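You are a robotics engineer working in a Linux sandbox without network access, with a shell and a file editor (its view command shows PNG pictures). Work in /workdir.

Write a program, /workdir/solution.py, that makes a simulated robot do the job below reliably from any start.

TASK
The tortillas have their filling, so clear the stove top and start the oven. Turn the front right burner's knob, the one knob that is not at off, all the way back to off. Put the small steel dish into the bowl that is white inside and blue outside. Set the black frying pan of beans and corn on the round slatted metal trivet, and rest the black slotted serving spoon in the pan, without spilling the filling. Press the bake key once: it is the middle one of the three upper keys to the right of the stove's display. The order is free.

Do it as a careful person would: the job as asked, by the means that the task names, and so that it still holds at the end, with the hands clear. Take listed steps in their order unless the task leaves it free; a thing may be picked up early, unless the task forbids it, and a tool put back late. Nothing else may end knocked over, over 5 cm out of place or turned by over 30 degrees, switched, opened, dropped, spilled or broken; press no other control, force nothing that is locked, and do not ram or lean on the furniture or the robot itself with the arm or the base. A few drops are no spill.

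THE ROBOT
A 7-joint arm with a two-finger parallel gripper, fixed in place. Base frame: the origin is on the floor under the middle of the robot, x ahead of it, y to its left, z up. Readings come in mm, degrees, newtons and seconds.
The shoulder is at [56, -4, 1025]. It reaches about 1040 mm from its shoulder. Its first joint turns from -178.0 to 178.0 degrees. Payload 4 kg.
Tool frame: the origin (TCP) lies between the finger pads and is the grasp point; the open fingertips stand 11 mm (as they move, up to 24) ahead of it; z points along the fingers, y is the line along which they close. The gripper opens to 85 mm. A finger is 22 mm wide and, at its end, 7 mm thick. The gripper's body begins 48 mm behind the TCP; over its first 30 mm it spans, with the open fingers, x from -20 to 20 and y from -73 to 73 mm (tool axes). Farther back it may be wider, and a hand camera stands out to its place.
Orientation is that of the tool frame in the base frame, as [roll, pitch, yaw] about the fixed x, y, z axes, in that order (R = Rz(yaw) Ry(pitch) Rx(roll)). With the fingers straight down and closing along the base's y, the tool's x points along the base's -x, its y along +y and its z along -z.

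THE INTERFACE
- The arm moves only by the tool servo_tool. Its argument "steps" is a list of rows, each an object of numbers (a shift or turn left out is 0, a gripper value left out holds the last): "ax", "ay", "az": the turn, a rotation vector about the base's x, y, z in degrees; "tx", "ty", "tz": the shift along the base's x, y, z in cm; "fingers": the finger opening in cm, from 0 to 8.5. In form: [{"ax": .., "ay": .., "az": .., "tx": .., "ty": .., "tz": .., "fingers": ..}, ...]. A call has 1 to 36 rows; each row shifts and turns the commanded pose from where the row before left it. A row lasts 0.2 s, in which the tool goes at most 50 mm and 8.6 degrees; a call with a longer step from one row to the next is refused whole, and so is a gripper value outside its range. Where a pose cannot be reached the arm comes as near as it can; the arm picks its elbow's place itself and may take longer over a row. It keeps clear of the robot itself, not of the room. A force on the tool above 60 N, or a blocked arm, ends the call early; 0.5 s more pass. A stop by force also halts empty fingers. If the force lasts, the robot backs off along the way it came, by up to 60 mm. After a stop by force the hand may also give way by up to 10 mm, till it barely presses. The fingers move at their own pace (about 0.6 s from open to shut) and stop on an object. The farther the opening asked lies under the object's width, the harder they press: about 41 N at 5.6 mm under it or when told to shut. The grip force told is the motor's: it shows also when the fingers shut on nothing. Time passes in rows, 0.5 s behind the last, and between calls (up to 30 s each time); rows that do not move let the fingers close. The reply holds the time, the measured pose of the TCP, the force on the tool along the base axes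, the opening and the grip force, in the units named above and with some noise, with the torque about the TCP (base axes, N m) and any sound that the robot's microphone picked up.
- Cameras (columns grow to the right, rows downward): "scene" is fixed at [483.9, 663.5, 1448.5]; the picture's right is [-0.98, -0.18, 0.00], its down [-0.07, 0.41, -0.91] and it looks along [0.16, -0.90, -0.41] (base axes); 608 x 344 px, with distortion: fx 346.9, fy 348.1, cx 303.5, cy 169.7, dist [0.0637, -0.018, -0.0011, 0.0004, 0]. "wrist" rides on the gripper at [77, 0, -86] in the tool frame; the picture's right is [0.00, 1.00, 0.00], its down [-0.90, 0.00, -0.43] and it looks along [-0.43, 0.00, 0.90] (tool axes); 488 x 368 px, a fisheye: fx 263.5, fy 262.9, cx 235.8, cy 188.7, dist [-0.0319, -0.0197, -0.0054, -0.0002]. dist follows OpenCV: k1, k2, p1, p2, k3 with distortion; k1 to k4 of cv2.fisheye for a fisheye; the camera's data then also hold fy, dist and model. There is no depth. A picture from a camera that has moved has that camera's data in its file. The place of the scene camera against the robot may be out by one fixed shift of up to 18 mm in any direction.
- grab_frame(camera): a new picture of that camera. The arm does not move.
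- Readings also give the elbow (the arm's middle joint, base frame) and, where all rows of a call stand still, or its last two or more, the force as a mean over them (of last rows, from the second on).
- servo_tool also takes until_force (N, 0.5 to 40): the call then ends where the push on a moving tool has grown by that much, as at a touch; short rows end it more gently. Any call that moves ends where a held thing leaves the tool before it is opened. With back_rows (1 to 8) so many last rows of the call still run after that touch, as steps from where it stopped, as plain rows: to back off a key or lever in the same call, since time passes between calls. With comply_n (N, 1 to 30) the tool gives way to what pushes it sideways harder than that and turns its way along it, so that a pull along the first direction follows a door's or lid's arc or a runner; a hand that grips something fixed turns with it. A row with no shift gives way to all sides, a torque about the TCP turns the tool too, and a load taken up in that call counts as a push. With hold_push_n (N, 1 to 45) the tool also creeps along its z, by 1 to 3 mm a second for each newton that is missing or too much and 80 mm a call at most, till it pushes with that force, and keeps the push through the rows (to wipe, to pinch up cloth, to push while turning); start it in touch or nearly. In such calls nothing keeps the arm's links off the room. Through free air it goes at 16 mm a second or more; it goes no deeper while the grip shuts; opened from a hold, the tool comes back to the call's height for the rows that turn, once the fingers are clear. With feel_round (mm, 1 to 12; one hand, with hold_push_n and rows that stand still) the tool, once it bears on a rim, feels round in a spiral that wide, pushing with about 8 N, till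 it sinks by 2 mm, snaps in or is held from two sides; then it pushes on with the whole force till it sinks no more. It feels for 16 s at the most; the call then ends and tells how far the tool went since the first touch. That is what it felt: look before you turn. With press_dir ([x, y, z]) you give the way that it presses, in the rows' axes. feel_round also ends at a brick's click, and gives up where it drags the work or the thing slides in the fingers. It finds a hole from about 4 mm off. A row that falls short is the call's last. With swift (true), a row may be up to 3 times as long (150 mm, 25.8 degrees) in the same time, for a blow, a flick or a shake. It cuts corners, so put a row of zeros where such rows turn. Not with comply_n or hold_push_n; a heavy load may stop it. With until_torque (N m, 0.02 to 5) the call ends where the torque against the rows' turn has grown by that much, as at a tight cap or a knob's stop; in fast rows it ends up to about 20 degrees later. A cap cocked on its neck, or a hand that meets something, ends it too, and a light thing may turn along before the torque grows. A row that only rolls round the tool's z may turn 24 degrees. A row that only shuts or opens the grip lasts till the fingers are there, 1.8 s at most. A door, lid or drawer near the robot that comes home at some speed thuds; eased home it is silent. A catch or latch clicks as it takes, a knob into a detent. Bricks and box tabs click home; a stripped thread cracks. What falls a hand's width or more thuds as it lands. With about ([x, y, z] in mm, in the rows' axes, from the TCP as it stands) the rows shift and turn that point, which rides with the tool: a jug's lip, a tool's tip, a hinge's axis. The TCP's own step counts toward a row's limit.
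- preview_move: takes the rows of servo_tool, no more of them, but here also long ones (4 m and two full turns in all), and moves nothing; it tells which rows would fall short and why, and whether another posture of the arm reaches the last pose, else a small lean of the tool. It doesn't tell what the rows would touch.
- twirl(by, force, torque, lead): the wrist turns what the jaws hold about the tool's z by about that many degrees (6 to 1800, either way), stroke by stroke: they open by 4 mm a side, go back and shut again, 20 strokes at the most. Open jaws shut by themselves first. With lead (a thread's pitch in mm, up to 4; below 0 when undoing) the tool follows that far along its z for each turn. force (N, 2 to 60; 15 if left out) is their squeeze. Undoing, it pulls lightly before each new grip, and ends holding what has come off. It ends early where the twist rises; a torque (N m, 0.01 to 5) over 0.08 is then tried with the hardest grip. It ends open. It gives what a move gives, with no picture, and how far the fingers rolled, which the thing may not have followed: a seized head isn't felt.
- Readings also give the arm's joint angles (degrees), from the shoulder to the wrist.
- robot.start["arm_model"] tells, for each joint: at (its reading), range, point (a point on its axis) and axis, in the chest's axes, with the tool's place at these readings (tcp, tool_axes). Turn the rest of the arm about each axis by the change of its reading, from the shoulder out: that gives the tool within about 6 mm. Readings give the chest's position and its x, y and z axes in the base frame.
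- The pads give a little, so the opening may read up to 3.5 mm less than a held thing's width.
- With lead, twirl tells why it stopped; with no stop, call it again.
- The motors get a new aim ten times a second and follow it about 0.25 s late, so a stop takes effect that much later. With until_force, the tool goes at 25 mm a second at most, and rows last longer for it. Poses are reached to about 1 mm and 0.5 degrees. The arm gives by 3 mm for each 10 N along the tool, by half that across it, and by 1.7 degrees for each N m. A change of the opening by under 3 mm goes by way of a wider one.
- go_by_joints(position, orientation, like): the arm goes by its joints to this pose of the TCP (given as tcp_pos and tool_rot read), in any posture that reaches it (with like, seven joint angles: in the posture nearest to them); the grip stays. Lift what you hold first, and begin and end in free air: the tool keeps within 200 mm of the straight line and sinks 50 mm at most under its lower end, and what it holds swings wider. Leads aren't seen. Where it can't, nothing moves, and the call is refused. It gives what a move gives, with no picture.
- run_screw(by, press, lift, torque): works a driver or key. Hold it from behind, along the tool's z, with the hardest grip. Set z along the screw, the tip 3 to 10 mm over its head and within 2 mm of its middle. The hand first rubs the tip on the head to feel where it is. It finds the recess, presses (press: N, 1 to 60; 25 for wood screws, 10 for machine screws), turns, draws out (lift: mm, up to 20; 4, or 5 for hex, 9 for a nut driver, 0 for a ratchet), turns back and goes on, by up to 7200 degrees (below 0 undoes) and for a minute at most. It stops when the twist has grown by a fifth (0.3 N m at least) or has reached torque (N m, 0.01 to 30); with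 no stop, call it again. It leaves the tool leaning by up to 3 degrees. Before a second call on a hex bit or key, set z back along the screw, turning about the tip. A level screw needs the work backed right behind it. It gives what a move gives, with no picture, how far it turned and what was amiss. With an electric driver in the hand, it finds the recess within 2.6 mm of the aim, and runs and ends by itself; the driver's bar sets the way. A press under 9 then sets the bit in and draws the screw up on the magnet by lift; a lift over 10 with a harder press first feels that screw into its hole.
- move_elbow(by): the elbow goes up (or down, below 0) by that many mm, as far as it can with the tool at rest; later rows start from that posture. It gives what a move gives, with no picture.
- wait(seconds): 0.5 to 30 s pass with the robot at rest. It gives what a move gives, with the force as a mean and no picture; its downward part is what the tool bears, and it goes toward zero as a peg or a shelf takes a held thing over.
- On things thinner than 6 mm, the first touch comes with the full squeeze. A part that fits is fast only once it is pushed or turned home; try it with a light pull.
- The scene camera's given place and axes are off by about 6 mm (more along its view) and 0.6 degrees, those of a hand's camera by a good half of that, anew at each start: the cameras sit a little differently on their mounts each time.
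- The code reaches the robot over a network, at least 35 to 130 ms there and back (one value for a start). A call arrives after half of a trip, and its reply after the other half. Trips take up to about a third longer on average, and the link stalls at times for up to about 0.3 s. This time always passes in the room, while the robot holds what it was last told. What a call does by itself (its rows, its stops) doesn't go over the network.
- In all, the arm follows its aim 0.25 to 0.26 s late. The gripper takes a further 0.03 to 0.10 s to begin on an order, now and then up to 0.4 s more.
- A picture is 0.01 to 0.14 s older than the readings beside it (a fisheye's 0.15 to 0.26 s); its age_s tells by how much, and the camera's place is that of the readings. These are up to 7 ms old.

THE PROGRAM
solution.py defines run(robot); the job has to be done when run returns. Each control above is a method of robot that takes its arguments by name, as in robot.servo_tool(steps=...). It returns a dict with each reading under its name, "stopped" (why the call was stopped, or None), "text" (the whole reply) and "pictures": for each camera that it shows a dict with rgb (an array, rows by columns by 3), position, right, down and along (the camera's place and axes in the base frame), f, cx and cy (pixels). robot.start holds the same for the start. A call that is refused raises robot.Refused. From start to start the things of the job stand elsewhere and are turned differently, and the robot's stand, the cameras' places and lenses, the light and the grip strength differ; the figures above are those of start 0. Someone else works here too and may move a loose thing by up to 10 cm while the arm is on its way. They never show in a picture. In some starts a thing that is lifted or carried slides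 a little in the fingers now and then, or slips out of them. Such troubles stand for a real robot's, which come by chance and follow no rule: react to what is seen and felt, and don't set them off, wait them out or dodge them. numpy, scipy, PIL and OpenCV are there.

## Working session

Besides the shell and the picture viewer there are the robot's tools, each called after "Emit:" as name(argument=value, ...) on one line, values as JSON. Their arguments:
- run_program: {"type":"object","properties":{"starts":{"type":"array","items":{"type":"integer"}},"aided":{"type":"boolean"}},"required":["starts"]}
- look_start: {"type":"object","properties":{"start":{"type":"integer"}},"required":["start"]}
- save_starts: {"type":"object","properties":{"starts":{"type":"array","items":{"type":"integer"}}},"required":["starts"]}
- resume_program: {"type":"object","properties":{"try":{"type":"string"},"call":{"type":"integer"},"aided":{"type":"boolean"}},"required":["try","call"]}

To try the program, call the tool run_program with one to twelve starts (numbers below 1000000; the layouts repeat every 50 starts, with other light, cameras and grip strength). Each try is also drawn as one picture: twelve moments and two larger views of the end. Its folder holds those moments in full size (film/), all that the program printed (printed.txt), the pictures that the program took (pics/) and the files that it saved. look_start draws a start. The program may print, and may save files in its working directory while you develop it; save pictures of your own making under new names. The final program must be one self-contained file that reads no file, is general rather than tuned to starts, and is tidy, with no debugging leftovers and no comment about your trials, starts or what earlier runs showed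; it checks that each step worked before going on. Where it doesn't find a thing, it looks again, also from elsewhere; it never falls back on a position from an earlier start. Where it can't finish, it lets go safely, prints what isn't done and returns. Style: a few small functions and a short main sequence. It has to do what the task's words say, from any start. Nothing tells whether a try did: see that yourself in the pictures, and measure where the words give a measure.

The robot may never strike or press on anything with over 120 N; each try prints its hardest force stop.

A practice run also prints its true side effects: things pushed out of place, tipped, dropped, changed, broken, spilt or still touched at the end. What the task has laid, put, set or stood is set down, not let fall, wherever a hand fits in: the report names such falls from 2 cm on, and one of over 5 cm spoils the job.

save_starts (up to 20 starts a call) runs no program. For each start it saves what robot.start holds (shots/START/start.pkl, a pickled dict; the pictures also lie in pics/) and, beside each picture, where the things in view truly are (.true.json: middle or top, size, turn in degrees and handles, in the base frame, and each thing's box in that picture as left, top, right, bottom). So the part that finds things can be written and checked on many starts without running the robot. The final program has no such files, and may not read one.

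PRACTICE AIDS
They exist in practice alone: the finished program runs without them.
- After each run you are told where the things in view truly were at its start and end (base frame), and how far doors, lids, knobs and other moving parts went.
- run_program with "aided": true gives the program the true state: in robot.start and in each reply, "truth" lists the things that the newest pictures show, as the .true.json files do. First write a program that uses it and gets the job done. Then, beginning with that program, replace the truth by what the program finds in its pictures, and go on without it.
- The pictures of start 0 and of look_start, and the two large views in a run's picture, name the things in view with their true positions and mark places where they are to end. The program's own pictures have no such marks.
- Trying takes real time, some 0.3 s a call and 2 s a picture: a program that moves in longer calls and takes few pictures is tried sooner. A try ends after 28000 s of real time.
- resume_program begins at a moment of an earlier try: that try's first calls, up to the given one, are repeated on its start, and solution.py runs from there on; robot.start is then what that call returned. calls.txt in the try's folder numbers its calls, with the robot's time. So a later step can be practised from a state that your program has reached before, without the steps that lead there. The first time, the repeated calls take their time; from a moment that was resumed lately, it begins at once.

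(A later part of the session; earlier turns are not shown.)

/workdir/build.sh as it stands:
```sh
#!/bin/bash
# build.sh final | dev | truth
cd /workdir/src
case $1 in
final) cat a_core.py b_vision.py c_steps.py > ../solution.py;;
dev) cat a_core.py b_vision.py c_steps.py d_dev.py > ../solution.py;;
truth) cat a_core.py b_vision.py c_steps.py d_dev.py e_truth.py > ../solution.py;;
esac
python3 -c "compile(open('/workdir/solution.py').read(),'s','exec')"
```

```bash
cd /workdir && cat src/b_vision.py src/c_steps.py
```

```text
# ---------------------------------------------------------------- seeing

class View:
    """A picture with its camera, placed in the working frame."""

    def __init__(self, data, frame, error):
        self.data, self.rgb = data, data["rgb"]
        self.position = apply(frame, data["position"]) + error
        self.axes = np.array([data["right"], data["down"], data["along"]]) @ frame[:3, :3].T


KNOB = np.array([-1.0, 0.0, 838.0])          # where the knob's bar rises from its disc
KNOB_UP = unit([0.13, 0, 0.99])
KEY = np.array([588.0, 190.0, 1144.0])
KEY_AXIS = unit([0.98, 0, -0.21])
DISH_R, DISH_H = 42.0, 23.0
DISH = [(0, 0), (26, 0), (35, 10), (DISH_R, DISH_H)]
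BOWL = [(0, 8), (27, 8), (44, 19), (57, 34), (66, 51), (72, 67)]
TRIVET_R, TRIVET_H = 90.0, 18.0
PAN_R, PAN_H = 156.0, 49.5
PAN = [(0, 15), (115, 15), (140, 25), (PAN_R, PAN_H)]
HANDLE = np.array([[165, 0, 50, 10], [180, 0, 62, 10], [205, 0, 74, 12], [230, 0, 81, 13], [255, 0, 87, 14],
                   [280, 0, 92, 15], [305, 0, 96, 16], [325, 0, 98, 16], [345, 0, 99, 14]], float)
HOOK = np.array([255.0, 0.0, 87.0])
HOOKED, LOOSE, GIVE = 37.0, 62.0, 5.5
PAN_MIDDLE, PAN_WEIGHT = np.array([35.0, 0.0, 25.0]), 16.0
SPOON = np.array([[-160, 0, 7, 12], [-130, 0, 12, 13], [-100, 0, 16, 13], [-70, 0, 21, 12], [-40, 0, 25, 8],
                  [-10, 0, 28, 7], [20, 0, 29, 7], [50, 0, 27, 7], [85, 0, 13, 14], [120, -25, 12, 16],
                  [120, 25, 12, 16], [155, 0, 12, 17]], float)
SPOON_GRIP = np.array([-10.0, 0.0, 28.0])
SPOON_AT_REST = shift([35, 0, 22]) @ turn(Y, 4) @ shift([-120, 0, 0])


def note_pan(arm, pan):
    arm.things["pan"] = apply(pan, shell(PAN, 8))
    arm.things["handle"] = apply(pan, np.vstack([ball[:3] + ring(ball[3], z, 12) for ball in HANDLE for z in (-7, 7)]))


DISH_PLACES = [[400, 250, 920], [200, 240, 920], [100, -300, 920], [100, -620, 920]]
SPOON_PLACES = [[200, -470, 920], [60, -400, 920], [150, -680, 920], [330, 100, 930]]
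TRIVET_PLACES = [[30, -370, 920], [60, -570, 920]]
# ---------------------------------------------------------------- looking for things

def look_at(arm, place, distance, held=(), side=0):
    """Take a picture of a place from about that far, as steeply as the arm allows."""
    sight = turn(Y, 8 - CAMERA_TILT)[:3, 2]
    options = list(itertools.product((1, 0.85, 1.2), (-25, 0, 25), range(0, 61, 10), (0, 180)))
    poses = [pointing(place, arm.bearing(place) + swing, slant + (CAMERA_TILT - 8) * (1 if roll == 0 else -1), roll)
             @ shift(-CAMERA - part * distance * sight) for part, swing, slant, roll in options]
    costs = [abs(slant - abs(side)) + 0.1 * abs(swing - side) + 30 * abs(part - 1) for part, swing, slant, _ in options]
    arm.begin([[pose] for pose in poses], 85, np.array(costs), held)
    return arm.picture()


def find(arm, spot, places, distance, held=()):
    """Look over the places in turn till the thing is spotted, then measure it from close by."""
    for side, place in itertools.product((0, 25), np.array(places, float)):
        view = look_at(arm, place, 1.3 * distance, held, side)
        pose = spot(view, place, 450)
        if pose is not None:
            pose = spot(look_at(arm, pose[:3, 3], distance, held, side), pose[:3, 3], 120)
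        if pose is not None:
            return pose
    raise Trouble(f"the {spot.__name__[5:]} is not to be seen")


def find_pan(arm, places=([170, 0, 990], [30, -350, 980]), held=()):
    pan = find(arm, spot_pan, places, 380, held)
    note_pan(arm, pan)
    return pan


def find_bowl(arm, places=([60, -600, 950], [100, -780, 950]), held=()):
    bowl = find(arm, spot_bowl, places, 300, held)
    arm.things["bowl"] = apply(bowl, shell(BOWL, 4))
    return bowl


def check_unmoved(arm, spot, pose):
    """A last look from where the hand is, just before it takes hold."""
    seen = spot(arm.picture(), pose[:3, 3], 120)
    if seen is not None and np.linalg.norm(seen[:2, 3] - pose[:2, 3]) > 8:
        raise Trouble(f"the {spot.__name__[5:]} has been moved")


# ---------------------------------------------------------------- taking and putting

def pick(arm, paths, costs, opening, spot, pose, width):
    """Take a thing along the best of the paths (over it, next to it, at it). Returns the path's number."""
    arm.grip(opening)
    number = arm.begin(paths, opening, costs)
    over, near, grasp = paths[number]
    arm.way_out = [near, over]
    arm.move(near)
    check_unmoved(arm, spot, pose)
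    if arm.move(grasp, touch=6) and np.linalg.norm(arm.aim[:3, 3] - grasp[:3, 3]) > 6:
        raise Trouble("the fingers met something on the way in")
    arm.grip(0)
    arm.way_out, arm.taken_from = [], paths[number]
    arm.move(shift(30 * Z) @ arm.aim, step=10)
    arm.move(over)
    check_grip(arm, width)
    return number


def riding(in_hand, balls):
    """A held thing's balls (x, y, z, radius) in the tool frame."""
    return np.c_[apply(in_hand, balls[:, :3]), balls[:, 3]]


def check_grip(arm, width):
    if arm.opening < width:
        arm.taken_from = None
        raise Trouble("the fingers are empty")


def put(arm, over, rest, opening, slack):
    """Lower the held thing from over its place till it rests, let go and draw back."""
    arm.way_out = [over]
    arm.move(shift(30 * Z) @ rest)
    if arm.move(shift(-slack * Z) @ rest, touch=2.5) and arm.aim[2, 3] > rest[2, 3] + 20:
        raise Trouble("something is in the way below")
    arm.grip(opening)
    arm.way_out, arm.taken_from = [], None
    arm.move(arm.aim @ shift(-25 * Z), step=10)
    arm.move(over)


def withdraw(arm):
    """After trouble: get the hand into free air, and put back what it holds."""
    way, arm.way_out = arm.way_out, []
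    arm.move(*way)
    if arm.taken_from is not None and arm.opening > 2:
        over, _, grasp = arm.taken_from
        arm.begin([[over, grasp]], arm.opening)
        put(arm, over, grasp, arm.opening + 15, 3)
    arm.taken_from = None


# ---------------------------------------------------------------- the knob

def at_knob(knob, tilt, right, up):
    """Fingers down before the knob, their tips offset from the middle of its bar; higher up, farther out."""
    out = np.interp(up, [8, 60, 190], [0, 25, 35])
    return pointing(knob - right * Y + up * KNOB_UP - out * X, 0, tilt, 180) @ shift([14, 0, -24])


def push_knob(arm, knob, tilt, angle):
    """Push the right end of the bar down with the shut fingers."""
    arc = [at_knob(knob, tilt, 7.5 + 14 * np.cos(a) + 6 * np.sin(a), 6 * np.cos(a) - 14 * np.sin(a))
           for a in np.radians(np.linspace(max(80 - angle, 0), 75, 6))]
    arm.grip(0)
    arm.move(at_knob(knob, tilt, 21, 40), shift(8 * KNOB_UP) @ arc[0])
    arm.move(*arc, touch=15)
    arm.move(at_knob(knob, tilt, 20, 0), at_knob(knob, tilt, 20, 40))


def pinch_knob(arm, knob, tilt):
    """Shut the fingers on the bar, which sets it upright."""
    arm.grip(56)
    arm.move(at_knob(knob, tilt, 0, 40))
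    arm.move(at_knob(knob, tilt, 0, 8), at_knob(knob, tilt, 0, -14), touch=8)
    arm.grip(7)
    arm.load()
    arm.grip(40)
    arm.move(at_knob(knob, tilt, 0, 8))


def turn_knob_off(arm):
    tilts = np.array([4, 8, 12, 16, 20])
    paths = [[at_knob(KNOB, tilt, 0, up) for up in (190, 60, 8, -14)] for tilt in tilts]
    number = arm.begin(paths, 50, 2 * tilts)
    over, near = paths[number][:2]
    arm.way_out = [near, over]
    for _ in range(5):
        arm.move(near)
        arm.grip(56)
        knob, angle = find_knob(arm)
        if angle < 5:
            return withdraw(arm)
        if angle > 28:
            push_knob(arm, knob, tilts[number], angle)
        else:
            pinch_knob(arm, knob, tilts[number])
    raise Trouble("the knob is not at off")


# ---------------------------------------------------------------- the dish

def rim_pinch(side, lean, flare=28):
    """A tool pose in the dish's frame that pinches its rim, leaning along the wall, camera up."""
    return (turn(Z, side) @ shift([-DISH_R, 0, DISH_H]) @ turn(Y, -flare) @ turn(X, lean) @ turn(X, 180)
            @ turn(Z, -90 * np.sign(lean)) @ shift(-13 * Z))


def pick_dish(arm, dish):
    """Pinch the dish's rim and lift it. Returns the dish's pose in the tool frame."""
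    options = list(itertools.product(range(-180, 180, 10), (-50, -42, -35, 35, 42, 50), (28, 18)))
    pinches = [dish @ rim_pinch(*option) for option in options]
    paths = [[shift(90 * Z) @ pinch @ shift(-40 * Z), pinch @ shift(-40 * Z), pinch] for pinch in pinches]
    costs = np.array([abs(abs(lean) - 42) + 2 * (28 - flare) for _, lean, flare in options])
    side, lean, _ = options[pick(arm, paths, costs, 22, spot_dish, dish, 1.5)]
    return np.linalg.inv(rim_pinch(side, lean))


def ways_into_bowl(arm, bowl, in_hand):
    """Paths that bring the held dish down into the bowl, and what each costs."""
    centre, wall = bowl[:3, 3], np.array(BOWL, float)
    points = apply(in_hand, shell(DISH, 10))
    paths, costs = [], []
    for swing, tilt, roll in itertools.product((-15, 0, 15), range(25, 65, 5), range(-50, 51, 10)):
        pose = pointing([0, 0, 0], arm.bearing(centre) + swing, tilt, roll)
        slope = np.degrees(np.arccos((pose @ in_hand)[2, 2]))
        for ahead in (0, 8) if slope < 36 else ():
            placed = shift(ahead * heading(arm.bearing(centre)) - apply(pose @ in_hand, DISH_H / 2 * Z)) @ pose
            spots = apply(placed, points)
            height = (np.interp(np.hypot(spots[:, 0], spots[:, 1]), *wall.T) - spots[:, 2]).max()
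            for spare in (0, 8, 16):
                paths.append([shift(centre + (height + up) * Z) @ placed for up in (120, spare)])
                costs.append(2 * (height + 2 * spare) + 0.5 * slope)
    return paths, np.array(costs)


def dish_into_bowl(arm):
    bowl = find_bowl(arm)
    if holds_dish(arm.picture(), bowl):
        return
    in_hand = pick_dish(arm, find(arm, spot_dish, DISH_PLACES, 250))
    held = riding(in_hand, np.c_[ring(DISH_R - 12, DISH_H / 2, 8), np.full(8, 12)])
    bowl = find_bowl(arm, [bowl[:3, 3]], held)
    paths, costs = ways_into_bowl(arm, bowl, in_hand)
    number, posture = arm.plan(paths, 10, costs)
    over, rest = paths[number]
    arm.travel(over, posture, held)
    check_grip(arm, 1.5)
    put(arm, over, rest, 16, 4)
    bowl = find_bowl(arm, [bowl[:3, 3]])
    if not holds_dish(arm.picture(), bowl):
        raise Trouble("the dish is not in the bowl")


# ---------------------------------------------------------------- the spoon

def pick_spoon(arm, spoon):
    """Pinch the spoon's shaft where it balances and lift it. Returns its pose in the tool frame."""
    options = list(itertools.product(range(-50, 51, 10), range(-20, 21, 10), (0, 180)))
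    pinches = [spoon @ shift(SPOON_GRIP) @ turn(X, across) @ pointing([0, 0, 0], 0, along, roll) @ shift(-14 * Z)
               for along, across, roll in options]
    paths = [[shift(150 * Z) @ pinch, shift(50 * Z) @ pinch, pinch] for pinch in pinches]
    costs = np.array([0.3 * abs(along) + 1.5 * abs(across) for along, across, _ in options])
    return np.linalg.inv(pinches[pick(arm, paths, costs, 36, spot_spoon, spoon, 5)]) @ spoon


def spoon_into_pan(arm):
    pan = find_pan(arm)
    if holds_spoon(arm.picture(), pan):
        return
    in_hand = pick_spoon(arm, find(arm, spot_spoon, SPOON_PLACES, 330))
    held = riding(in_hand, SPOON)
    pan = find_pan(arm, [pan[:3, 3] + PAN_H * Z], held)
    sides = np.arange(-30, 76, 15)
    rests = [pan @ turn(Z, side) @ SPOON_AT_REST @ np.linalg.inv(in_hand) for side in sides]
    number, posture = arm.plan([[shift(130 * Z) @ rest, rest] for rest in rests], 25, 0.5 * np.abs(sides - 45))
    over = shift(130 * Z) @ rests[number]
    arm.travel(over, posture, held)
    check_grip(arm, 5)
    put(arm, over, rests[number], 30, 10)
    pan = find_pan(arm, [pan[:3, 3] + PAN_H * Z])
    if not holds_spoon(arm.picture(), pan):
        raise Trouble("the spoon is not in the pan")


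# ---------------------------------------------------------------- the pan

def hook(pan, roll, back=0.0, up=0.0):
    """The open hand lying level across the pan's handle, its fingers rolled up from level by that angle.

    Rolled to HOOKED, one finger bears the handle from below and the other holds its end down.
    """
    return shift(up * Z) @ pan @ shift(HOOK + (8 - back) * Y) @ turn(Y, -roll) @ pointing([0, 0, 0], 90, 90)


def carry_poses(pan, goal):
    """The pan's poses on its way, at the height from which it starts or at which it ends."""
    start, end = (shift((max(pan[2, 3], goal[2, 3]) - pose[2, 3]) * Z) @ pose for pose in (pan, goal))
    return [start] + between(start, end, np.linalg.norm(end[:3, 3] - start[:3, 3]) / 5.5 + 1e-3, 361)


def carry_path(pan, goal):
    return ([hook(pan, LOOSE, 45, 90), hook(pan, LOOSE, 45), hook(pan, LOOSE)]
            + [hook(pose, HOOKED, up=35) for pose in carry_poses(pan, goal)]
            + [hook(goal, HOOKED), hook(goal, LOOSE), hook(goal, LOOSE, 42), hook(goal, LOOSE, 42, 90)])


def plan_carry(arm, pan, trivet, twists):
    """How far to turn the pan where it stands, its pose on the trivet and the posture to begin in."""
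    options, paths, costs = [], [], []
    for twist, handle in itertools.product(twists, range(-170, -60, 5)):
        goal = standing(trivet[:3, 3] + TRIVET_H * Z - 8 * heading(handle), handle)
        overhang = max(0, FURNITURE[0, 0] - apply(goal, HANDLE[-1, :3])[0])
        options.append((twist, goal))
        paths.append(carry_path(pan @ turn(Z, twist), goal))
        costs.append(abs(twist) + 30 * (twist != 0) + 0.2 * overhang)
    in_hand = np.linalg.inv(hook(np.eye(4), HOOKED))
    burdens = np.outer([0] * 3 + [1] * 8 + [0] * 3, np.append(apply(in_hand, PAN_MIDDLE), PAN_WEIGHT))
    arm.forget("pan", "handle")
    try:
        number, posture = arm.plan(paths, 85, np.array(costs), riding(in_hand, HANDLE[-2:]), burdens)
    finally:
        note_pan(arm, pan)
    return *options[number], posture


def twist_pan(arm, pan, twist):
    """Turn the pan where it stands, by its handle pinched from above."""
    options = list(itertools.product((0, 15, 30), (0, 180)))
    paths = []
    for tilt, roll in options:
        pinch = shift(HOOK) @ pointing([0, 0, 0], 0, tilt, roll) @ shift(-8 * Z)
        arc = [pan @ turn(Z, part) @ pinch for part in np.linspace(0, twist, 7)]
        paths.append([shift(90 * Z) @ arc[0]] + arc + [shift(90 * Z) @ arc[-1]])
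    arm.grip(65)
    path = paths[arm.begin(paths, 65, np.array([tilt for tilt, _ in options]))]
    if not arm.move(path[1], touch=6):
        arm.grip(0)
        arm.move(*path[2:-1], step=10)
        arm.grip(65)
    arm.move(shift(90 * Z) @ arm.aim)


def weight_borne(arm):
    return -arm.load()[0][2]


def set_pan_down(arm, pan):
    """Lower the hooked pan to that pose, ease the hook and draw the hand out."""
    arm.move(hook(pan, HOOKED - GIVE), step=5)
    arm.move(hook(pan, HOOKED), angle=1)
    arm.move(hook(pan, LOOSE), angle=3)
    for _ in range(3):
        if weight_borne(arm) > 3:
            pan = shift(-6 * Z) @ pan
            arm.move(hook(pan, LOOSE), step=3)
    arm.move(hook(pan, LOOSE, 42), hook(pan, LOOSE, 42, 90), step=15)
    note_pan(arm, pan)


def carry_pan(arm, pan, goal, posture):
    arm.grip(85)
    arm.travel(hook(pan, LOOSE, 45, 90), posture)
    arm.way_out = [hook(pan, LOOSE, 45), hook(pan, LOOSE, 45, 90)]
    arm.move(hook(pan, LOOSE, 45))
    arm.picture()
    if arm.move(hook(pan, LOOSE), touch=5):
        raise Trouble("the fingers met the pan's handle on the way in")
    arm.way_out, standing_at = [], pan
    try:
        arm.move(hook(pan, HOOKED), angle=3)
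        arm.move(hook(pan, HOOKED - GIVE, up=8), angle=1)
        for number, pose in enumerate(carry_poses(pan, goal)):
            arm.move(hook(pose, HOOKED - GIVE, up=38), step=12 if number else 6, angle=2)
            arm.picture()
            arm.picture("scene")
            if weight_borne(arm) < 0.6 * PAN_WEIGHT:
                raise Trouble("the pan does not hang in the hand")
            standing_at = pose
        standing_at = goal
    finally:
        set_pan_down(arm, standing_at)


def pan_onto_trivet(arm):
    pan = find_pan(arm)
    trivet = find(arm, spot_trivet, TRIVET_PLACES, 300)
    twist, goal, posture = plan_carry(arm, pan, trivet, (0, -20, -10, 10, 15, 20, 25, 30, 35, 40))
    if twist:
        twist_pan(arm, pan, twist)
        pan = find_pan(arm)
        trivet = find(arm, spot_trivet, [trivet[:3, 3]], 300)
        _, goal, posture = plan_carry(arm, pan, trivet, (0,))
    carry_pan(arm, pan, goal, posture)
    pan = find_pan(arm, [goal[:3, 3] + PAN_H * Z])
    print("pan off", pan[:3, 3] - goal[:3, 3])
    look_at(arm, goal[:3, 3], 330, side=30)


# ---------------------------------------------------------------- the key

def at_key(key, swing, roll, gap):
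    """The shut fingers held askew, so that one corner of their tips stands before the key."""
    pose = pointing(key - gap * KEY_AXIS, swing, 60, roll)
    return pose @ shift(-np.sign(KEY_AXIS @ pose[:3, :3]) * [10.5, 7, 24])


def press_bake_key(arm):
    if arm.key_touched:
        raise Trouble("the key may have been pressed, and is not pressed again")
    options = list(itertools.product((18, -18, 26, -26), (0, 180)))
    paths = [[at_key(KEY, swing, roll, gap) for gap in (110, 12)] for swing, roll in options]
    swing, roll = options[arm.begin(paths, 0, np.array([abs(swing) + roll / 10 for swing, roll in options]))]
    arm.way_out = [at_key(KEY, swing, roll, 110)]
    arm.grip(50)
    arm.move(at_key(KEY, swing, roll, 45))
    key = find_key(arm)
    arm.grip(0)
    arm.move(at_key(key, swing, roll, 9))
    arm.picture()
    arm.key_touched = True
    heard = arm.press(KEY_AXIS, 6)
    arm.move(at_key(key, swing, roll, 25))
    withdraw(arm)
    if "click" not in heard:
        arm.key_touched = False
        raise Trouble("the key did not click")


# ---------------------------------------------------------------- the job

def attempt(arm, step, tries=4):
    """Do a step, beginning it anew after trouble. Returns whether it is done."""
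    for _ in range(tries):
        try:
            step(arm)
            return True
        except Trouble as trouble:
            print(f"{step.__name__}: {trouble}")
        try:
            withdraw(arm)
        except Trouble as trouble:
            print(f"withdrawing: {trouble}")
    return False


def run(robot):
    arm = Arm(robot)
    steps = [turn_knob_off, dish_into_bowl, spoon_into_pan, pan_onto_trivet, press_bake_key]
    if attempt(arm, find_kitchen):
        steps = [step for step in steps if not attempt(arm, step)]
    print("Not done: " + ", ".join(step.__name__ for step in steps) if steps else "All done.")
```

```bash
cd /workdir && cat src/d_dev.py src/e_truth.py base.py data.py offline.py rep.py sheet.py viz.py
```

```text
# ---- development only: logging and picture store
import pickle as _pk, sys as _sys
np.set_printoptions(suppress=True, precision=1, linewidth=200)
_LOG=open('log.txt','w'); _PICS=[]; _TRUTH={}; _NEW={}
def _log(*a): print(*a,file=_LOG,flush=True)
def _where():
    f=_sys._getframe(2); n=[]
    while f and f.f_code.co_name not in('run','_run0','attempt'):
        if not f.f_code.co_name.startswith(('_','<')): n.append(f'{f.f_code.co_name}:{f.f_lineno}')
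        f=f.f_back
    return '<'.join(n[:5])
def _P(r):
    p=shift(r['tcp_pos']); p[:3,:3]=Rotation.from_euler('xyz',r['tool_rot'],degrees=True).as_matrix(); return p
class _Rob:
    def __init__(s,r): s._r=r; s.start=r.start; s.Refused=r.Refused; s.n=0; s.arm=None; s._t(r.start)
    def _t(s,r):
        if r.get('pictures'): _NEW.clear()
        for t in r.get('truth') or []: _TRUTH[t['name']]=_NEW[t['name']]=t
    def __getattr__(s,name):
        def call(**k):
            s.n+=1
            try: r=getattr(s._r,name)(**k)
            except s.Refused as e: _log(s.n,name,'REFUSED',e,{a:np.round(b).tolist() for a,b in k.items() if a!='steps'},_where()); raise
            s._t(r); A=s.arm; B=A.to_base
            if name=='grab_frame':
                _PICS.append(dict(n=s.n,where=_where(),cam=k['camera'],data=r['pictures'][k['camera']],to_base=B.copy(),tcp=A.pose,w=A.opening,truth=dict(_NEW) if r.get('truth') else None,known=dict(_TRUTH),err=A.camera_error.copy()))
                _log(s.n,'PIC',len(_PICS)-1,k['camera'],_where())
            elif 'tcp_pos' in r:
                known={'stopped','text','clock','tcp_pos','tool_rot','force','moment','gripper_width','grasp_force','joint angles','elbow',"joints allow a turn about the tool's z of",'chest position','chest axes','truth','pictures','mean force','stops so far'}
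                _log(s.n,name[:5],'t%.0f'%r['clock'],apply(np.linalg.inv(B),r['tcp_pos']),'e',*[v.round(0).astype(int) for v in difference(A.aim,np.linalg.inv(B)@_P(r))] if name=='wait' else '','F',np.array(r['force'])@B[:3,:3],'M',np.round(np.array(r['moment'])@B[:3,:3],2).tolist(),'w',r['gripper_width'],r['grasp_force'],'q',np.round(r['joint angles']).astype(int),(r['stopped'] or '')[:70],{a:b for a,b in r.items() if a not in known and not a.startswith('stopped in')} or '',_where())
            return r
        return call
_init0=Arm.__init__
def _init(s,robot): robot.arm=s; _init0(s,robot)
Arm.__init__=_init
_run0=run
def run(robot):
    try: _run0(_Rob(robot))
    finally: _pk.dump(_PICS,open('pics.pkl','wb'))
# ---- development only: finders from the truth
_ARM=[]
def _K(p): return apply(np.linalg.inv(_ARM[0].to_base),p)
def _az(): return azimuth_of(_ARM[0].to_base[:3,0])
def find_kitchen(arm):
    _ARM[:]=[arm]
    k=_TRUTH['front right burner knob']; arm.work_in(standing([*k['centre'][:2],0],round(azimuth_of(-np.array(k['axis']))/45)*45))
    if arm.pose[2,3]<1200: arm.move(shift(100*Z)@arm.aim)
    note_pan(arm,standing([176,51,946],-95))
def _c(t): return _K(t.get('centre',t.get('top')))
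def find_knob(arm): arm.picture(); a=_TRUTH['front right burner knob']['now']; _log('## knob',a); return KNOB,a
def find_key(arm): arm.picture(); return KEY
def _get(*names):
    for n in names:
        if n in _NEW: _log('## seen',n,_c(_NEW[n]),_NEW[n].get('yaw')); return _NEW[n]
def spot_dish(view,near,reach):
    t=_get('small steel dish')
    if t: p=_c(t); return shift([p[0],p[1],p[2]-11])
def spot_bowl(view,near,reach):
    t=_get('leftover bowl','cereal bowl')
    if t: p=_c(t); return shift([p[0],p[1],COUNTER_Z])
def spot_trivet(view,near,reach):
    t=_get('trivet')
    if t: p=_c(t); return shift([p[0],p[1],COUNTER_Z])
def spot_spoon(view,near,reach):
    t=_get('black slotted spoon')
    if t: p=_c(t); h=_K(t['handles'][0]); return standing([p[0],p[1],COUNTER_Z],azimuth_of(p-h))
def spot_pan(view,near,reach):
    t=_get('frying pan')
    if t:
        p=_c(t); h=_K(t['handles'][0]); a=azimuth_of(h-p)+8.7
        return standing([0,0,0],0)@standing([p[0],p[1],p[2]-53],a)@standing([-96.3,-3.6,0],-5)
def holds_dish(view,bowl):
    t=_get('small steel dish'); return bool(t) and np.linalg.norm(_c(t)[:2]-bowl[:2,3])<40
def holds_spoon(view,pan):
    t=_get('black slotted spoon'); return bool(t) and np.linalg.norm(_c(t)[:2]-pan[:2,3])<140
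import numpy as np, cv2
from scipy.spatial.transform import Rotation as Rot

def unit(v):
    v=np.asarray(v,float); return v/np.linalg.norm(v)
def frame(z,x):
    z=unit(z); x=np.asarray(x,float); x=unit(x-z*(x@z)); return np.column_stack([x,np.cross(z,x),z])
def Rz(a): return Rot.from_euler('z',a,degrees=True).as_matrix()
def rot(axis,a): return Rot.from_rotvec(unit(axis)*np.radians(a)).as_matrix()
def rpy(R): return [float(a) for a in Rot.from_matrix(R).as_euler('xyz',degrees=True)]
def pose(r): return np.array(r['tcp_pos'],float), Rot.from_euler('xyz',r['tool_rot'],degrees=True).as_matrix()

def project(cam,P):
    d=np.asarray(P,float)-cam['position']
    x,y,z=d@cam['right'],d@cam['down'],d@cam['along']
    k=cam['dist']
    if cam['model']=='fisheye':
        r=np.hypot(x,y)+1e-9; t=np.arctan2(r,z); t2=t*t
        s=t*(1+t2*(k[0]+t2*(k[1]+t2*(k[2]+t2*k[3]))))/r
        s=np.where(t<1.25,s,1e3); u,v=x*s,y*s
    else:
        z=np.maximum(z,1e-3); a,b=x/z,y/z; r2=np.minimum(a*a+b*b,2.5); s=1+k[0]*r2+k[1]*r2*r2+k[4]*r2**3
        u=a*s+2*k[2]*a*b+k[3]*(r2+2*a*a); v=b*s+k[2]*(r2+2*b*b)+2*k[3]*a*b
    return np.stack([cam['cx']+cam['f']*u,cam['cy']+cam['fy']*v],-1)
def ray(cam,px):
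    K=np.array([[cam['f'],0,cam['cx']],[0,cam['fy'],cam['cy']],[0,0,1.]])
    p=np.asarray(px,float).reshape(-1,1,2)
    n=(cv2.fisheye.undistortPoints(p,K,np.array(cam['dist'],float)) if cam['model']=='fisheye' else cv2.undistortPoints(p,K,np.array(cam['dist'],float))).reshape(-1,2)
    d=n[:,:1]*cam['right']+n[:,1:]*cam['down']+cam['along']
    return d/np.linalg.norm(d,axis=1,keepdims=True)
def rectify(cam,o,ex,ey,w,h,s=1.0):
    u,v=np.meshgrid((np.arange(w)-(w-1)/2)*s,(np.arange(h)-(h-1)/2)*s)
    m=project(cam,np.asarray(o,float)+u[...,None]*np.asarray(ex,float)+v[...,None]*np.asarray(ey,float)).astype(np.float32)
    return cv2.remap(cam['rgb'],m,None,cv2.INTER_CUBIC)

class Arm:
    def __init__(s,robot): s.robot=robot; s.r=robot.start
    def pose(s): return pose(s.r)
    def move(s,p=None,R=None,fingers=None,step=40,turn=8,**kw):
        p0,R0=s.pose(); p=p0 if p is None else np.asarray(p,float); R=R0 if R is None else R
        w=Rot.from_matrix(R@R0.T).as_rotvec(degrees=True); d=p-p0
        n=max(1,int(np.ceil(max(np.linalg.norm(d)/step,np.linalg.norm(w)/turn))))
        row=dict(zip(('tx','ty','tz','ax','ay','az'),map(float,np.r_[d/10,w]/n)))
        if fingers is not None: row['fingers']=fingers/10
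        while n>0:
            s.r=s.robot.servo_tool(steps=[row]*min(n,36),**kw); n-=36
            if s.r['stopped']: print('stopped:',s.r['stopped']); break
        return s.r
    def grip(s,w):
        s.r=s.robot.servo_tool(steps=[{'fingers':w/10}]); return s.r
    def look(s,cam='wrist'):
        r=s.robot.grab_frame(camera=cam); s.last=r; return r['pictures'][cam]
import json,pickle,numpy as np
from base import *
def truth(s):
    T={}
    for c in('scene','wrist'):
        for t in json.load(open(f'/workdir/shots/{s%50}/pics/000_{c}.true.json'))['things']: T[t['name']]=t
    return T
def Kframe(s):
    T=truth(s); k=T['front right burner knob']; a=round(np.degrees(np.arctan2(-k['axis'][1],-k['axis'][0]))/45)*45
    return np.array([k['centre'][0],k['centre'][1],0.]),a
def start(s): return pickle.load(open(f'/workdir/shots/{s}/start.pkl','rb'))
def toK(s,p):
    o,a=Kframe(s); return (np.array(p,float)-o)@Rz(a)
"""fake robot for offline planning tests"""
import numpy as np, pickle, data
def load(*parts):
    g={}
    exec(compile('\n'.join(open(f'/workdir/src/{p}.py').read() for p in parts),'sol','exec'),g); return g
class Fake:
    class Refused(Exception): pass
    def __init__(s,n): s.start=data.start(n%50)
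def arm(g,n):
    A=g['Arm'](Fake(n)); o,a=data.Kframe(n); A.work_in(g['standing'](o,a)); return A
"""rep.py RUN : short report of a run's logs"""
import sys,glob,re
for d in sorted(glob.glob(f'/workdir/runs/{sys.argv[1]}*')):
    L=open(d+'/log.txt').read().split('\n')
    print(d.split('/')[-1],'refused',sum('REFUSED' in l for l in L),'knob',[l.split()[2] for l in L if l.startswith('## knob')],'heard',[(l.split()[0],re.search(r"'heard': '([^']*)",l).group(1),l.split('<')[-1][:12]) for l in L if "'heard'" in l])
"""sheet.py run idx... : contact sheet of the pictures in pics.pkl"""
import sys,pickle,cv2,numpy as np,glob
run=glob.glob(f'/workdir/runs/{sys.argv[1]}*')[0]; P=pickle.load(open(run+'/pics.pkl','rb'))
idx=[int(a) for a in sys.argv[2:]] or range(len(P)); sc=1 if len(idx)<=6 else .75 if len(idx)<=12 else .5
ims=[]
for i in idx:
    im=cv2.resize(P[i]['data']['rgb'][...,::-1],(int(488*sc),int(368*sc)),interpolation=cv2.INTER_AREA); cv2.putText(im,f"{i%len(P)} {P[i]['where'].split('<')[-1][:24]}",(3,12),0,0.4,(0,0,255)); ims.append(im)
c=min(len(ims),3 if sc==1 else 4 if sc==.75 else 6)
while len(ims)%c: ims.append(ims[0]*0)
cv2.imwrite('/tmp/a.png',np.vstack([np.hstack(ims[i:i+c]) for i in range(0,len(ims),c)]))
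from base import *
def gridview(c,O,o,ex,ey,w,h,s,step=20,lab=''):
    o=np.array(o,float); ex=unit(ex); ey=unit(ey)
    im=rectify(c,O+o,ex,ey,w,h,s)[...,::-1].copy()
    im=(255*(im/255.)**0.7).astype(np.uint8)
    for k in range(-40,41):
        u=int(round(k*step/s+(w-1)/2)); v=int(round(k*step/s+(h-1)/2))
        if 0<=u<w: cv2.line(im,(u,0),(u,6),(0,0,255)); cv2.putText(im,str(k*step),(u-10,16),0,0.3,(0,0,255))
        if 0<=v<h: cv2.line(im,(0,v),(6,v),(0,0,255)); cv2.putText(im,str(k*step),(8,v+3),0,0.3,(0,0,255))
        for j in range(-40,41):
            vv=int(round(j*step/s+(h-1)/2))
            if 0<=u<w and 0<=vv<h: cv2.circle(im,(u,vv),1,(0,255,0) if (k or j) else (0,0,255),-1)
    cv2.putText(im,lab,(30,h-6),0,0.45,(255,0,0))
    return im
```

```bash
cd /workdir && ./build.sh truth && cat tab.txt | head -50
```

```text
0 [294.3, -234.3, 1278.9] [-179.9, 0.1, -180.0] [-0.1, -0.0, 1024.8] [ 483.9  663.5 1448.5] [ 0.1641 -0.8961 -0.4124] 346.9 263.5 (344, 608, 3) (368, 488, 3)
1 [344.0, 152.2, 1279.6] [179.9, 0.2, -180.0] [0.2, 0.1, 1024.7] [ 159.3  629.8 1325.5] [ 0.452  -0.8613 -0.2322] 369.3 263.5 (344, 608, 3) (368, 488, 3)
2 [321.3, 195.6, 1279.1] [179.9, 0.1, -180.0] [-0.0, -0.1, 1024.9] [ 444.7  884.9 1384. ] [ 0.128  -0.9378 -0.3226] 342.8 263.5 (344, 608, 3) (368, 488, 3)
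3 [333.1, 174.7, 1279.3] [179.9, 0.1, -180.0] [0.2, 0.0, 1024.6] [-114.9  793.9 1489.6] [ 0.6726 -0.5556 -0.4889] 335.0 263.5 (344, 608, 3) (368, 488, 3)
4 [322.1, 194.7, 1279.0] [179.9, 0.1, -180.0] [-0.1, -0.1, 1024.7] [-121.4  825.4 1387.9] [ 0.7149 -0.6233 -0.3169] 352.2 263.5 (344, 608, 3) (368, 488, 3)
5 [371.5, -56.9, 1279.8] [-180.0, 0.2, 180.0] [-0.0, -0.0, 1024.9] [ 493.9 -381.3 2088.3] [ 0.0834  0.1063 -0.9908] 247.0 263.5 (344, 608, 3) (368, 488, 3)
6 [372.9, 16.5, 1129.1] [180.0, 0.0, -180.0] [0.1, 0.1, 1025.0] [-239.8 -962.4 1360. ] [ 0.7552  0.59   -0.2857] 393.7 263.5 (344, 608, 3) (368, 488, 3)
7 [369.8, -66.7, 1279.6] [180.0, 0.2, -179.9] [-0.0, 0.1, 1024.8] [ 795.1 -906.9 1549.8] [-0.1163  0.8679 -0.4829] 298.4 263.5 (344, 608, 3) (368, 488, 3)
8 [332.0, 176.5, 1279.3] [179.9, 0.1, 180.0] [0.2, -0.2, 1024.7] [ -75.8  691.1 1365.1] [ 0.6439 -0.7075 -0.2914] 366.8 263.5 (344, 608, 3) (368, 488, 3)
9 [236.8, -291.9, 1278.6] [-179.7, 0.1, 180.0] [-0.2, 0.0, 1024.8] [ 434.6  714.3 1388.6] [ 0.2215 -0.9249 -0.3092] 367.9 263.5 (344, 608, 3) (368, 488, 3)
10 [368.3, 74.9, 1279.5] [179.9, 0.2, 180.0] [-0.1, 0.0, 1024.7] [-662.8 -811.7 1570.4] [ 0.8515  0.402  -0.3367] 457.2 263.5 (344, 608, 3) (368, 488, 3)
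11 [330.4, -180.1, 1279.3] [-179.9, 0.1, 180.0] [-0.0, -0.1, 1024.9] [  190.7 -1117.6  1480.6] [ 0.3086  0.842  -0.4425] 307.6 263.5 (344, 608, 3) (368, 488, 3)
12 [357.7, 116.1, 1279.7] [179.9, 0.2, 180.0] [-0.1, -0.1, 1024.8] [ 315.  -517.6 2079.3] [ 0.1643  0.2786 -0.9463] 243.1 263.5 (344, 608, 3) (368, 488, 3)
13 [490.0, -94.6, 1129.3] [-180.0, 0.0, -180.0] [0.1, 0.0, 1024.8] [-377.3  899.5 1576.6] [ 0.7569 -0.538  -0.371 ] 457.2 263.5 (344, 608, 3) (368, 488, 3)
14 [374.4, -32.7, 1279.7] [-180.0, 0.2, -180.0] [-0.2, 0.1, 1024.9] [  179.6 -1250.   1456.3] [ 0.2343  0.8774 -0.4187] 315.4 263.5 (344, 608, 3) (368, 488, 3)
15 [498.9, -21.5, 1129.4] [-180.0, 0.1, 179.9] [0.0, -0.0, 1024.8] [   15.6 -1218.7  1504.7] [ 0.4103  0.7918 -0.4525] 309.6 263.5 (344, 608, 3) (368, 488, 3)
16 [290.9, 238.0, 1278.6] [179.9, 0.1, -180.0] [-0.1, -0.0, 1024.8] [-347.2  721.8 1368.6] [ 0.8804 -0.3884 -0.272 ] 377.6 263.5 (344, 608, 3) (368, 488, 3)
17 [372.6, 17.4, 1129.3] [-180.0, 0.0, -180.0] [0.0, 0.1, 1025.0] [  -96.6 -1127.5  1426.3] [ 0.5927  0.703  -0.3931] 320.8 263.5 (344, 608, 3) (368, 488, 3)
18 [334.4, -172.1, 1279.4] [-179.9, 0.1, -180.0] [0.1, 0.1, 1024.7] [  345.9 -1268.3  1505.9] [ 0.0469  0.8765 -0.479 ] 291.7 263.5 (344, 608, 3) (368, 488, 3)
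19 [371.4, 30.4, 1129.4] [-180.0, 0.0, -180.0] [0.0, 0.0, 1025.0] [  304.9 -1266.2  1515.3] [ 0.1024  0.877  -0.4695] 302.3 263.5 (344, 608, 3) (368, 488, 3)
20 [363.0, -98.5, 1279.5] [-180.0, 0.1, 180.0] [0.1, 0.1, 1024.8] [ 295.9  594.8 1466.6] [ 0.2968 -0.8732 -0.3867] 398.8 263.5 (344, 608, 3) (368, 488, 3)
21 [369.4, 70.2, 1279.7] [179.9, 0.2, 180.0] [-0.0, 0.0, 1024.6] [1011.5 -805.9 1558.3] [-0.3677  0.7719 -0.5186] 274.3 263.5 (344, 608, 3) (368, 488, 3)
22 [372.5, -49.4, 1279.8] [-180.0, 0.2, -180.0] [0.0, 0.2, 1024.6] [-135.1  665.  1414.8] [ 0.6971 -0.633  -0.3367] 374.3 263.5 (344, 608, 3) (368, 488, 3)
23 [373.4, 3.9, 1129.1] [-180.0, 0.0, 180.0] [-0.1, -0.0, 1025.0] [1025.5  427.9 1475.1] [-0.5519 -0.709  -0.439 ] 359.7 263.5 (344, 608, 3) (368, 488, 3)
24 [373.4, -13.0, 1129.3] [180.0, 0.0, 180.0] [0.0, 0.1, 1024.8] [-222.3  732.2 1320.7] [ 0.8171 -0.5254 -0.2373] 340.9 263.5 (344, 608, 3) (368, 488, 3)
25 [346.7, -145.6, 1279.3] [-180.0, 0.1, 180.0] [0.1, -0.0, 1024.8] [ -48.3  555.9 1537. ] [ 0.6371 -0.6128 -0.4674] 366.1 263.5 (344, 608, 3) (368, 488, 3)
26 [228.9, -298.0, 1278.4] [-179.7, 0.1, -180.0] [0.1, 0.1, 1024.8] [ -34.3 -974.9 1490.8] [ 0.5496  0.7121 -0.437 ] 321.7 263.5 (344, 608, 3) (368, 488, 3)
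27 [340.2, -160.8, 1279.4] [-179.9, 0.1, 180.0] [0.1, 0.0, 1024.9] [ 232.2  631.9 1310.1] [ 0.3306 -0.9208 -0.207 ] 372.7 263.5 (344, 608, 3) (368, 488, 3)
28 [375.1, -22.9, 1279.6] [-180.0, 0.1, -180.0] [0.3, -0.0, 1025.0] [  195.1 -1223.2  1524.2] [ 0.2499  0.8244 -0.5079] 270.7 263.5 (344, 608, 3) (368, 488, 3)
29 [292.0, -237.1, 1278.8] [-179.9, 0.1, 180.0] [-0.1, -0.1, 1024.9] [ 219.3  625.9 1401.8] [ 0.3924 -0.8622 -0.3203] 376.8 263.5 (344, 608, 3) (368, 488, 3)
30 [375.3, -24.7, 1279.6] [-180.0, 0.1, -180.0] [0.1, 0.1, 1024.6] [ 180.9  834.8 1503.7] [ 0.3458 -0.8298 -0.438 ] 398.0 263.5 (344, 608, 3) (368, 488, 3)
31 [375.8, -8.1, 1279.5] [-180.0, 0.1, -180.0] [-0.0, 0.0, 1024.9] [ 587.  -865.6 1445.9] [ 0.0539  0.9368 -0.3457] 387.7 263.5 (344, 608, 3) (368, 488, 3)
32 [369.4, 44.4, 1129.4] [180.0, 0.0, -180.0] [0.1, 0.1, 1024.7] [-593.3  825.8 1676.2] [ 0.8074 -0.3651 -0.4634] 457.2 263.5 (344, 608, 3) (368, 488, 3)
33 [286.0, -244.2, 1278.8] [-179.8, 0.1, 180.0] [0.0, 0.1, 1024.8] [-165.  -881.6 1511.3] [ 0.6391  0.6291 -0.4425] 330.6 263.5 (344, 608, 3) (368, 488, 3)
34 [360.4, -107.4, 1279.6] [-179.9, 0.1, -180.0] [0.2, -0.1, 1024.6] [ 180.2  580.1 1434.2] [ 0.4044 -0.8434 -0.3537] 380.8 263.5 (344, 608, 3) (368, 488, 3)
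35 [371.4, 32.8, 1129.2] [-180.0, 0.0, 180.0] [0.1, -0.1, 1024.8] [-269.6  712.2 1558.5] [ 0.7863 -0.3506 -0.5087] 405.9 263.5 (344, 608, 3) (368, 488, 3)
36 [265.4, -266.7, 1278.5] [-179.8, 0.2, -180.0] [-0.1, -0.2, 1024.9] [  126.8 -1460.2  1594.4] [ 0.2564  0.877  -0.4063] 418.8 263.5 (344, 608, 3) (368, 488, 3)
37 [373.9, -0.8, 1129.3] [-180.0, 0.1, -180.0] [-0.1, -0.2, 1024.8] [-386.5 -703.  1502.9] [ 0.8193  0.3941 -0.4165] 353.5 263.5 (344, 608, 3) (368, 488, 3)
38 [358.5, 114.5, 1279.4] [179.9, 0.1, -180.0] [0.2, 0.0, 1024.7] [-159.   824.3 1389.2] [ 0.7356 -0.6082 -0.2984] 378.3 263.5 (344, 608, 3) (368, 488, 3)
39 [368.2, 77.2, 1279.7] [179.9, 0.1, 180.0] [-0.1, -0.1, 1024.8] [-317.   555.2 1392.3] [ 0.9043 -0.2963 -0.3073] 375.1 263.5 (344, 608, 3) (368, 488, 3)
front right burner knob
   0 centre=[371.0, -105.0, 838.0] handles=[[358.0, -105.0, 839.0]] axis=[-0.99, 0.0, 0.13] pivot=[383.0, -105.0, 836.0] now=90.0
   1 centre=[371.0, -105.0, 838.0] handles=[[358.0, -105.0, 839.0]] axis=[-0.99, 0.0, 0.13] pivot=[383.0, -105.0, 836.0] now=90.0
   2 centre=[371.0, 95.0, 838.0] handles=[[358.0, 95.0, 839.0]] axis=[-0.99, 0.0, 0.13] pivot=[383.0, 95.0, 836.0] now=90.0
   3 centre=[337.0, 188.0, 838.0] handles=[[327.0, 179.0, 839.0]] axis=[-0.7, -0.7, 0.13] pivot=[345.0, 196.0, 836.0] now=90.0
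   4 centre=[337.0, 188.0, 838.0] handles=[[327.0, 179.0, 839.0]] axis=[-0.7, -0.7, 0.13] pivot=[345.0, 196.0, 836.0] now=90.0
   5 centre=[321.0, -205.0, 838.0] handles=[[308.0, -205.0, 839.0]] axis=[-0.99, 0.0, 0.13] pivot=[333.0, -205.0, 836.0] now=90.0
   6 centre=[371.0, -205.0, 838.0] handles=[[358.0, -205.0, 839.0]] axis=[-0.99, 0.0, 0.13] pivot=[383.0, -205.0, 836.0] now=90.0
   7 centre=[336.0, 188.0, 838.0] handles=[[327.0, 179.0, 839.0]] axis=[-0.7, -0.7, 0.13] pivot=[345.0, 196.0, 836.0] now=90.0
   8 centre=[371.0, 95.0, 838.0] handles=[[358.0, 95.0, 839.0]] axis=[-0.99, 0.0, 0.13] pivot=[383.0, 95.0, 836.0] now=90.0
```

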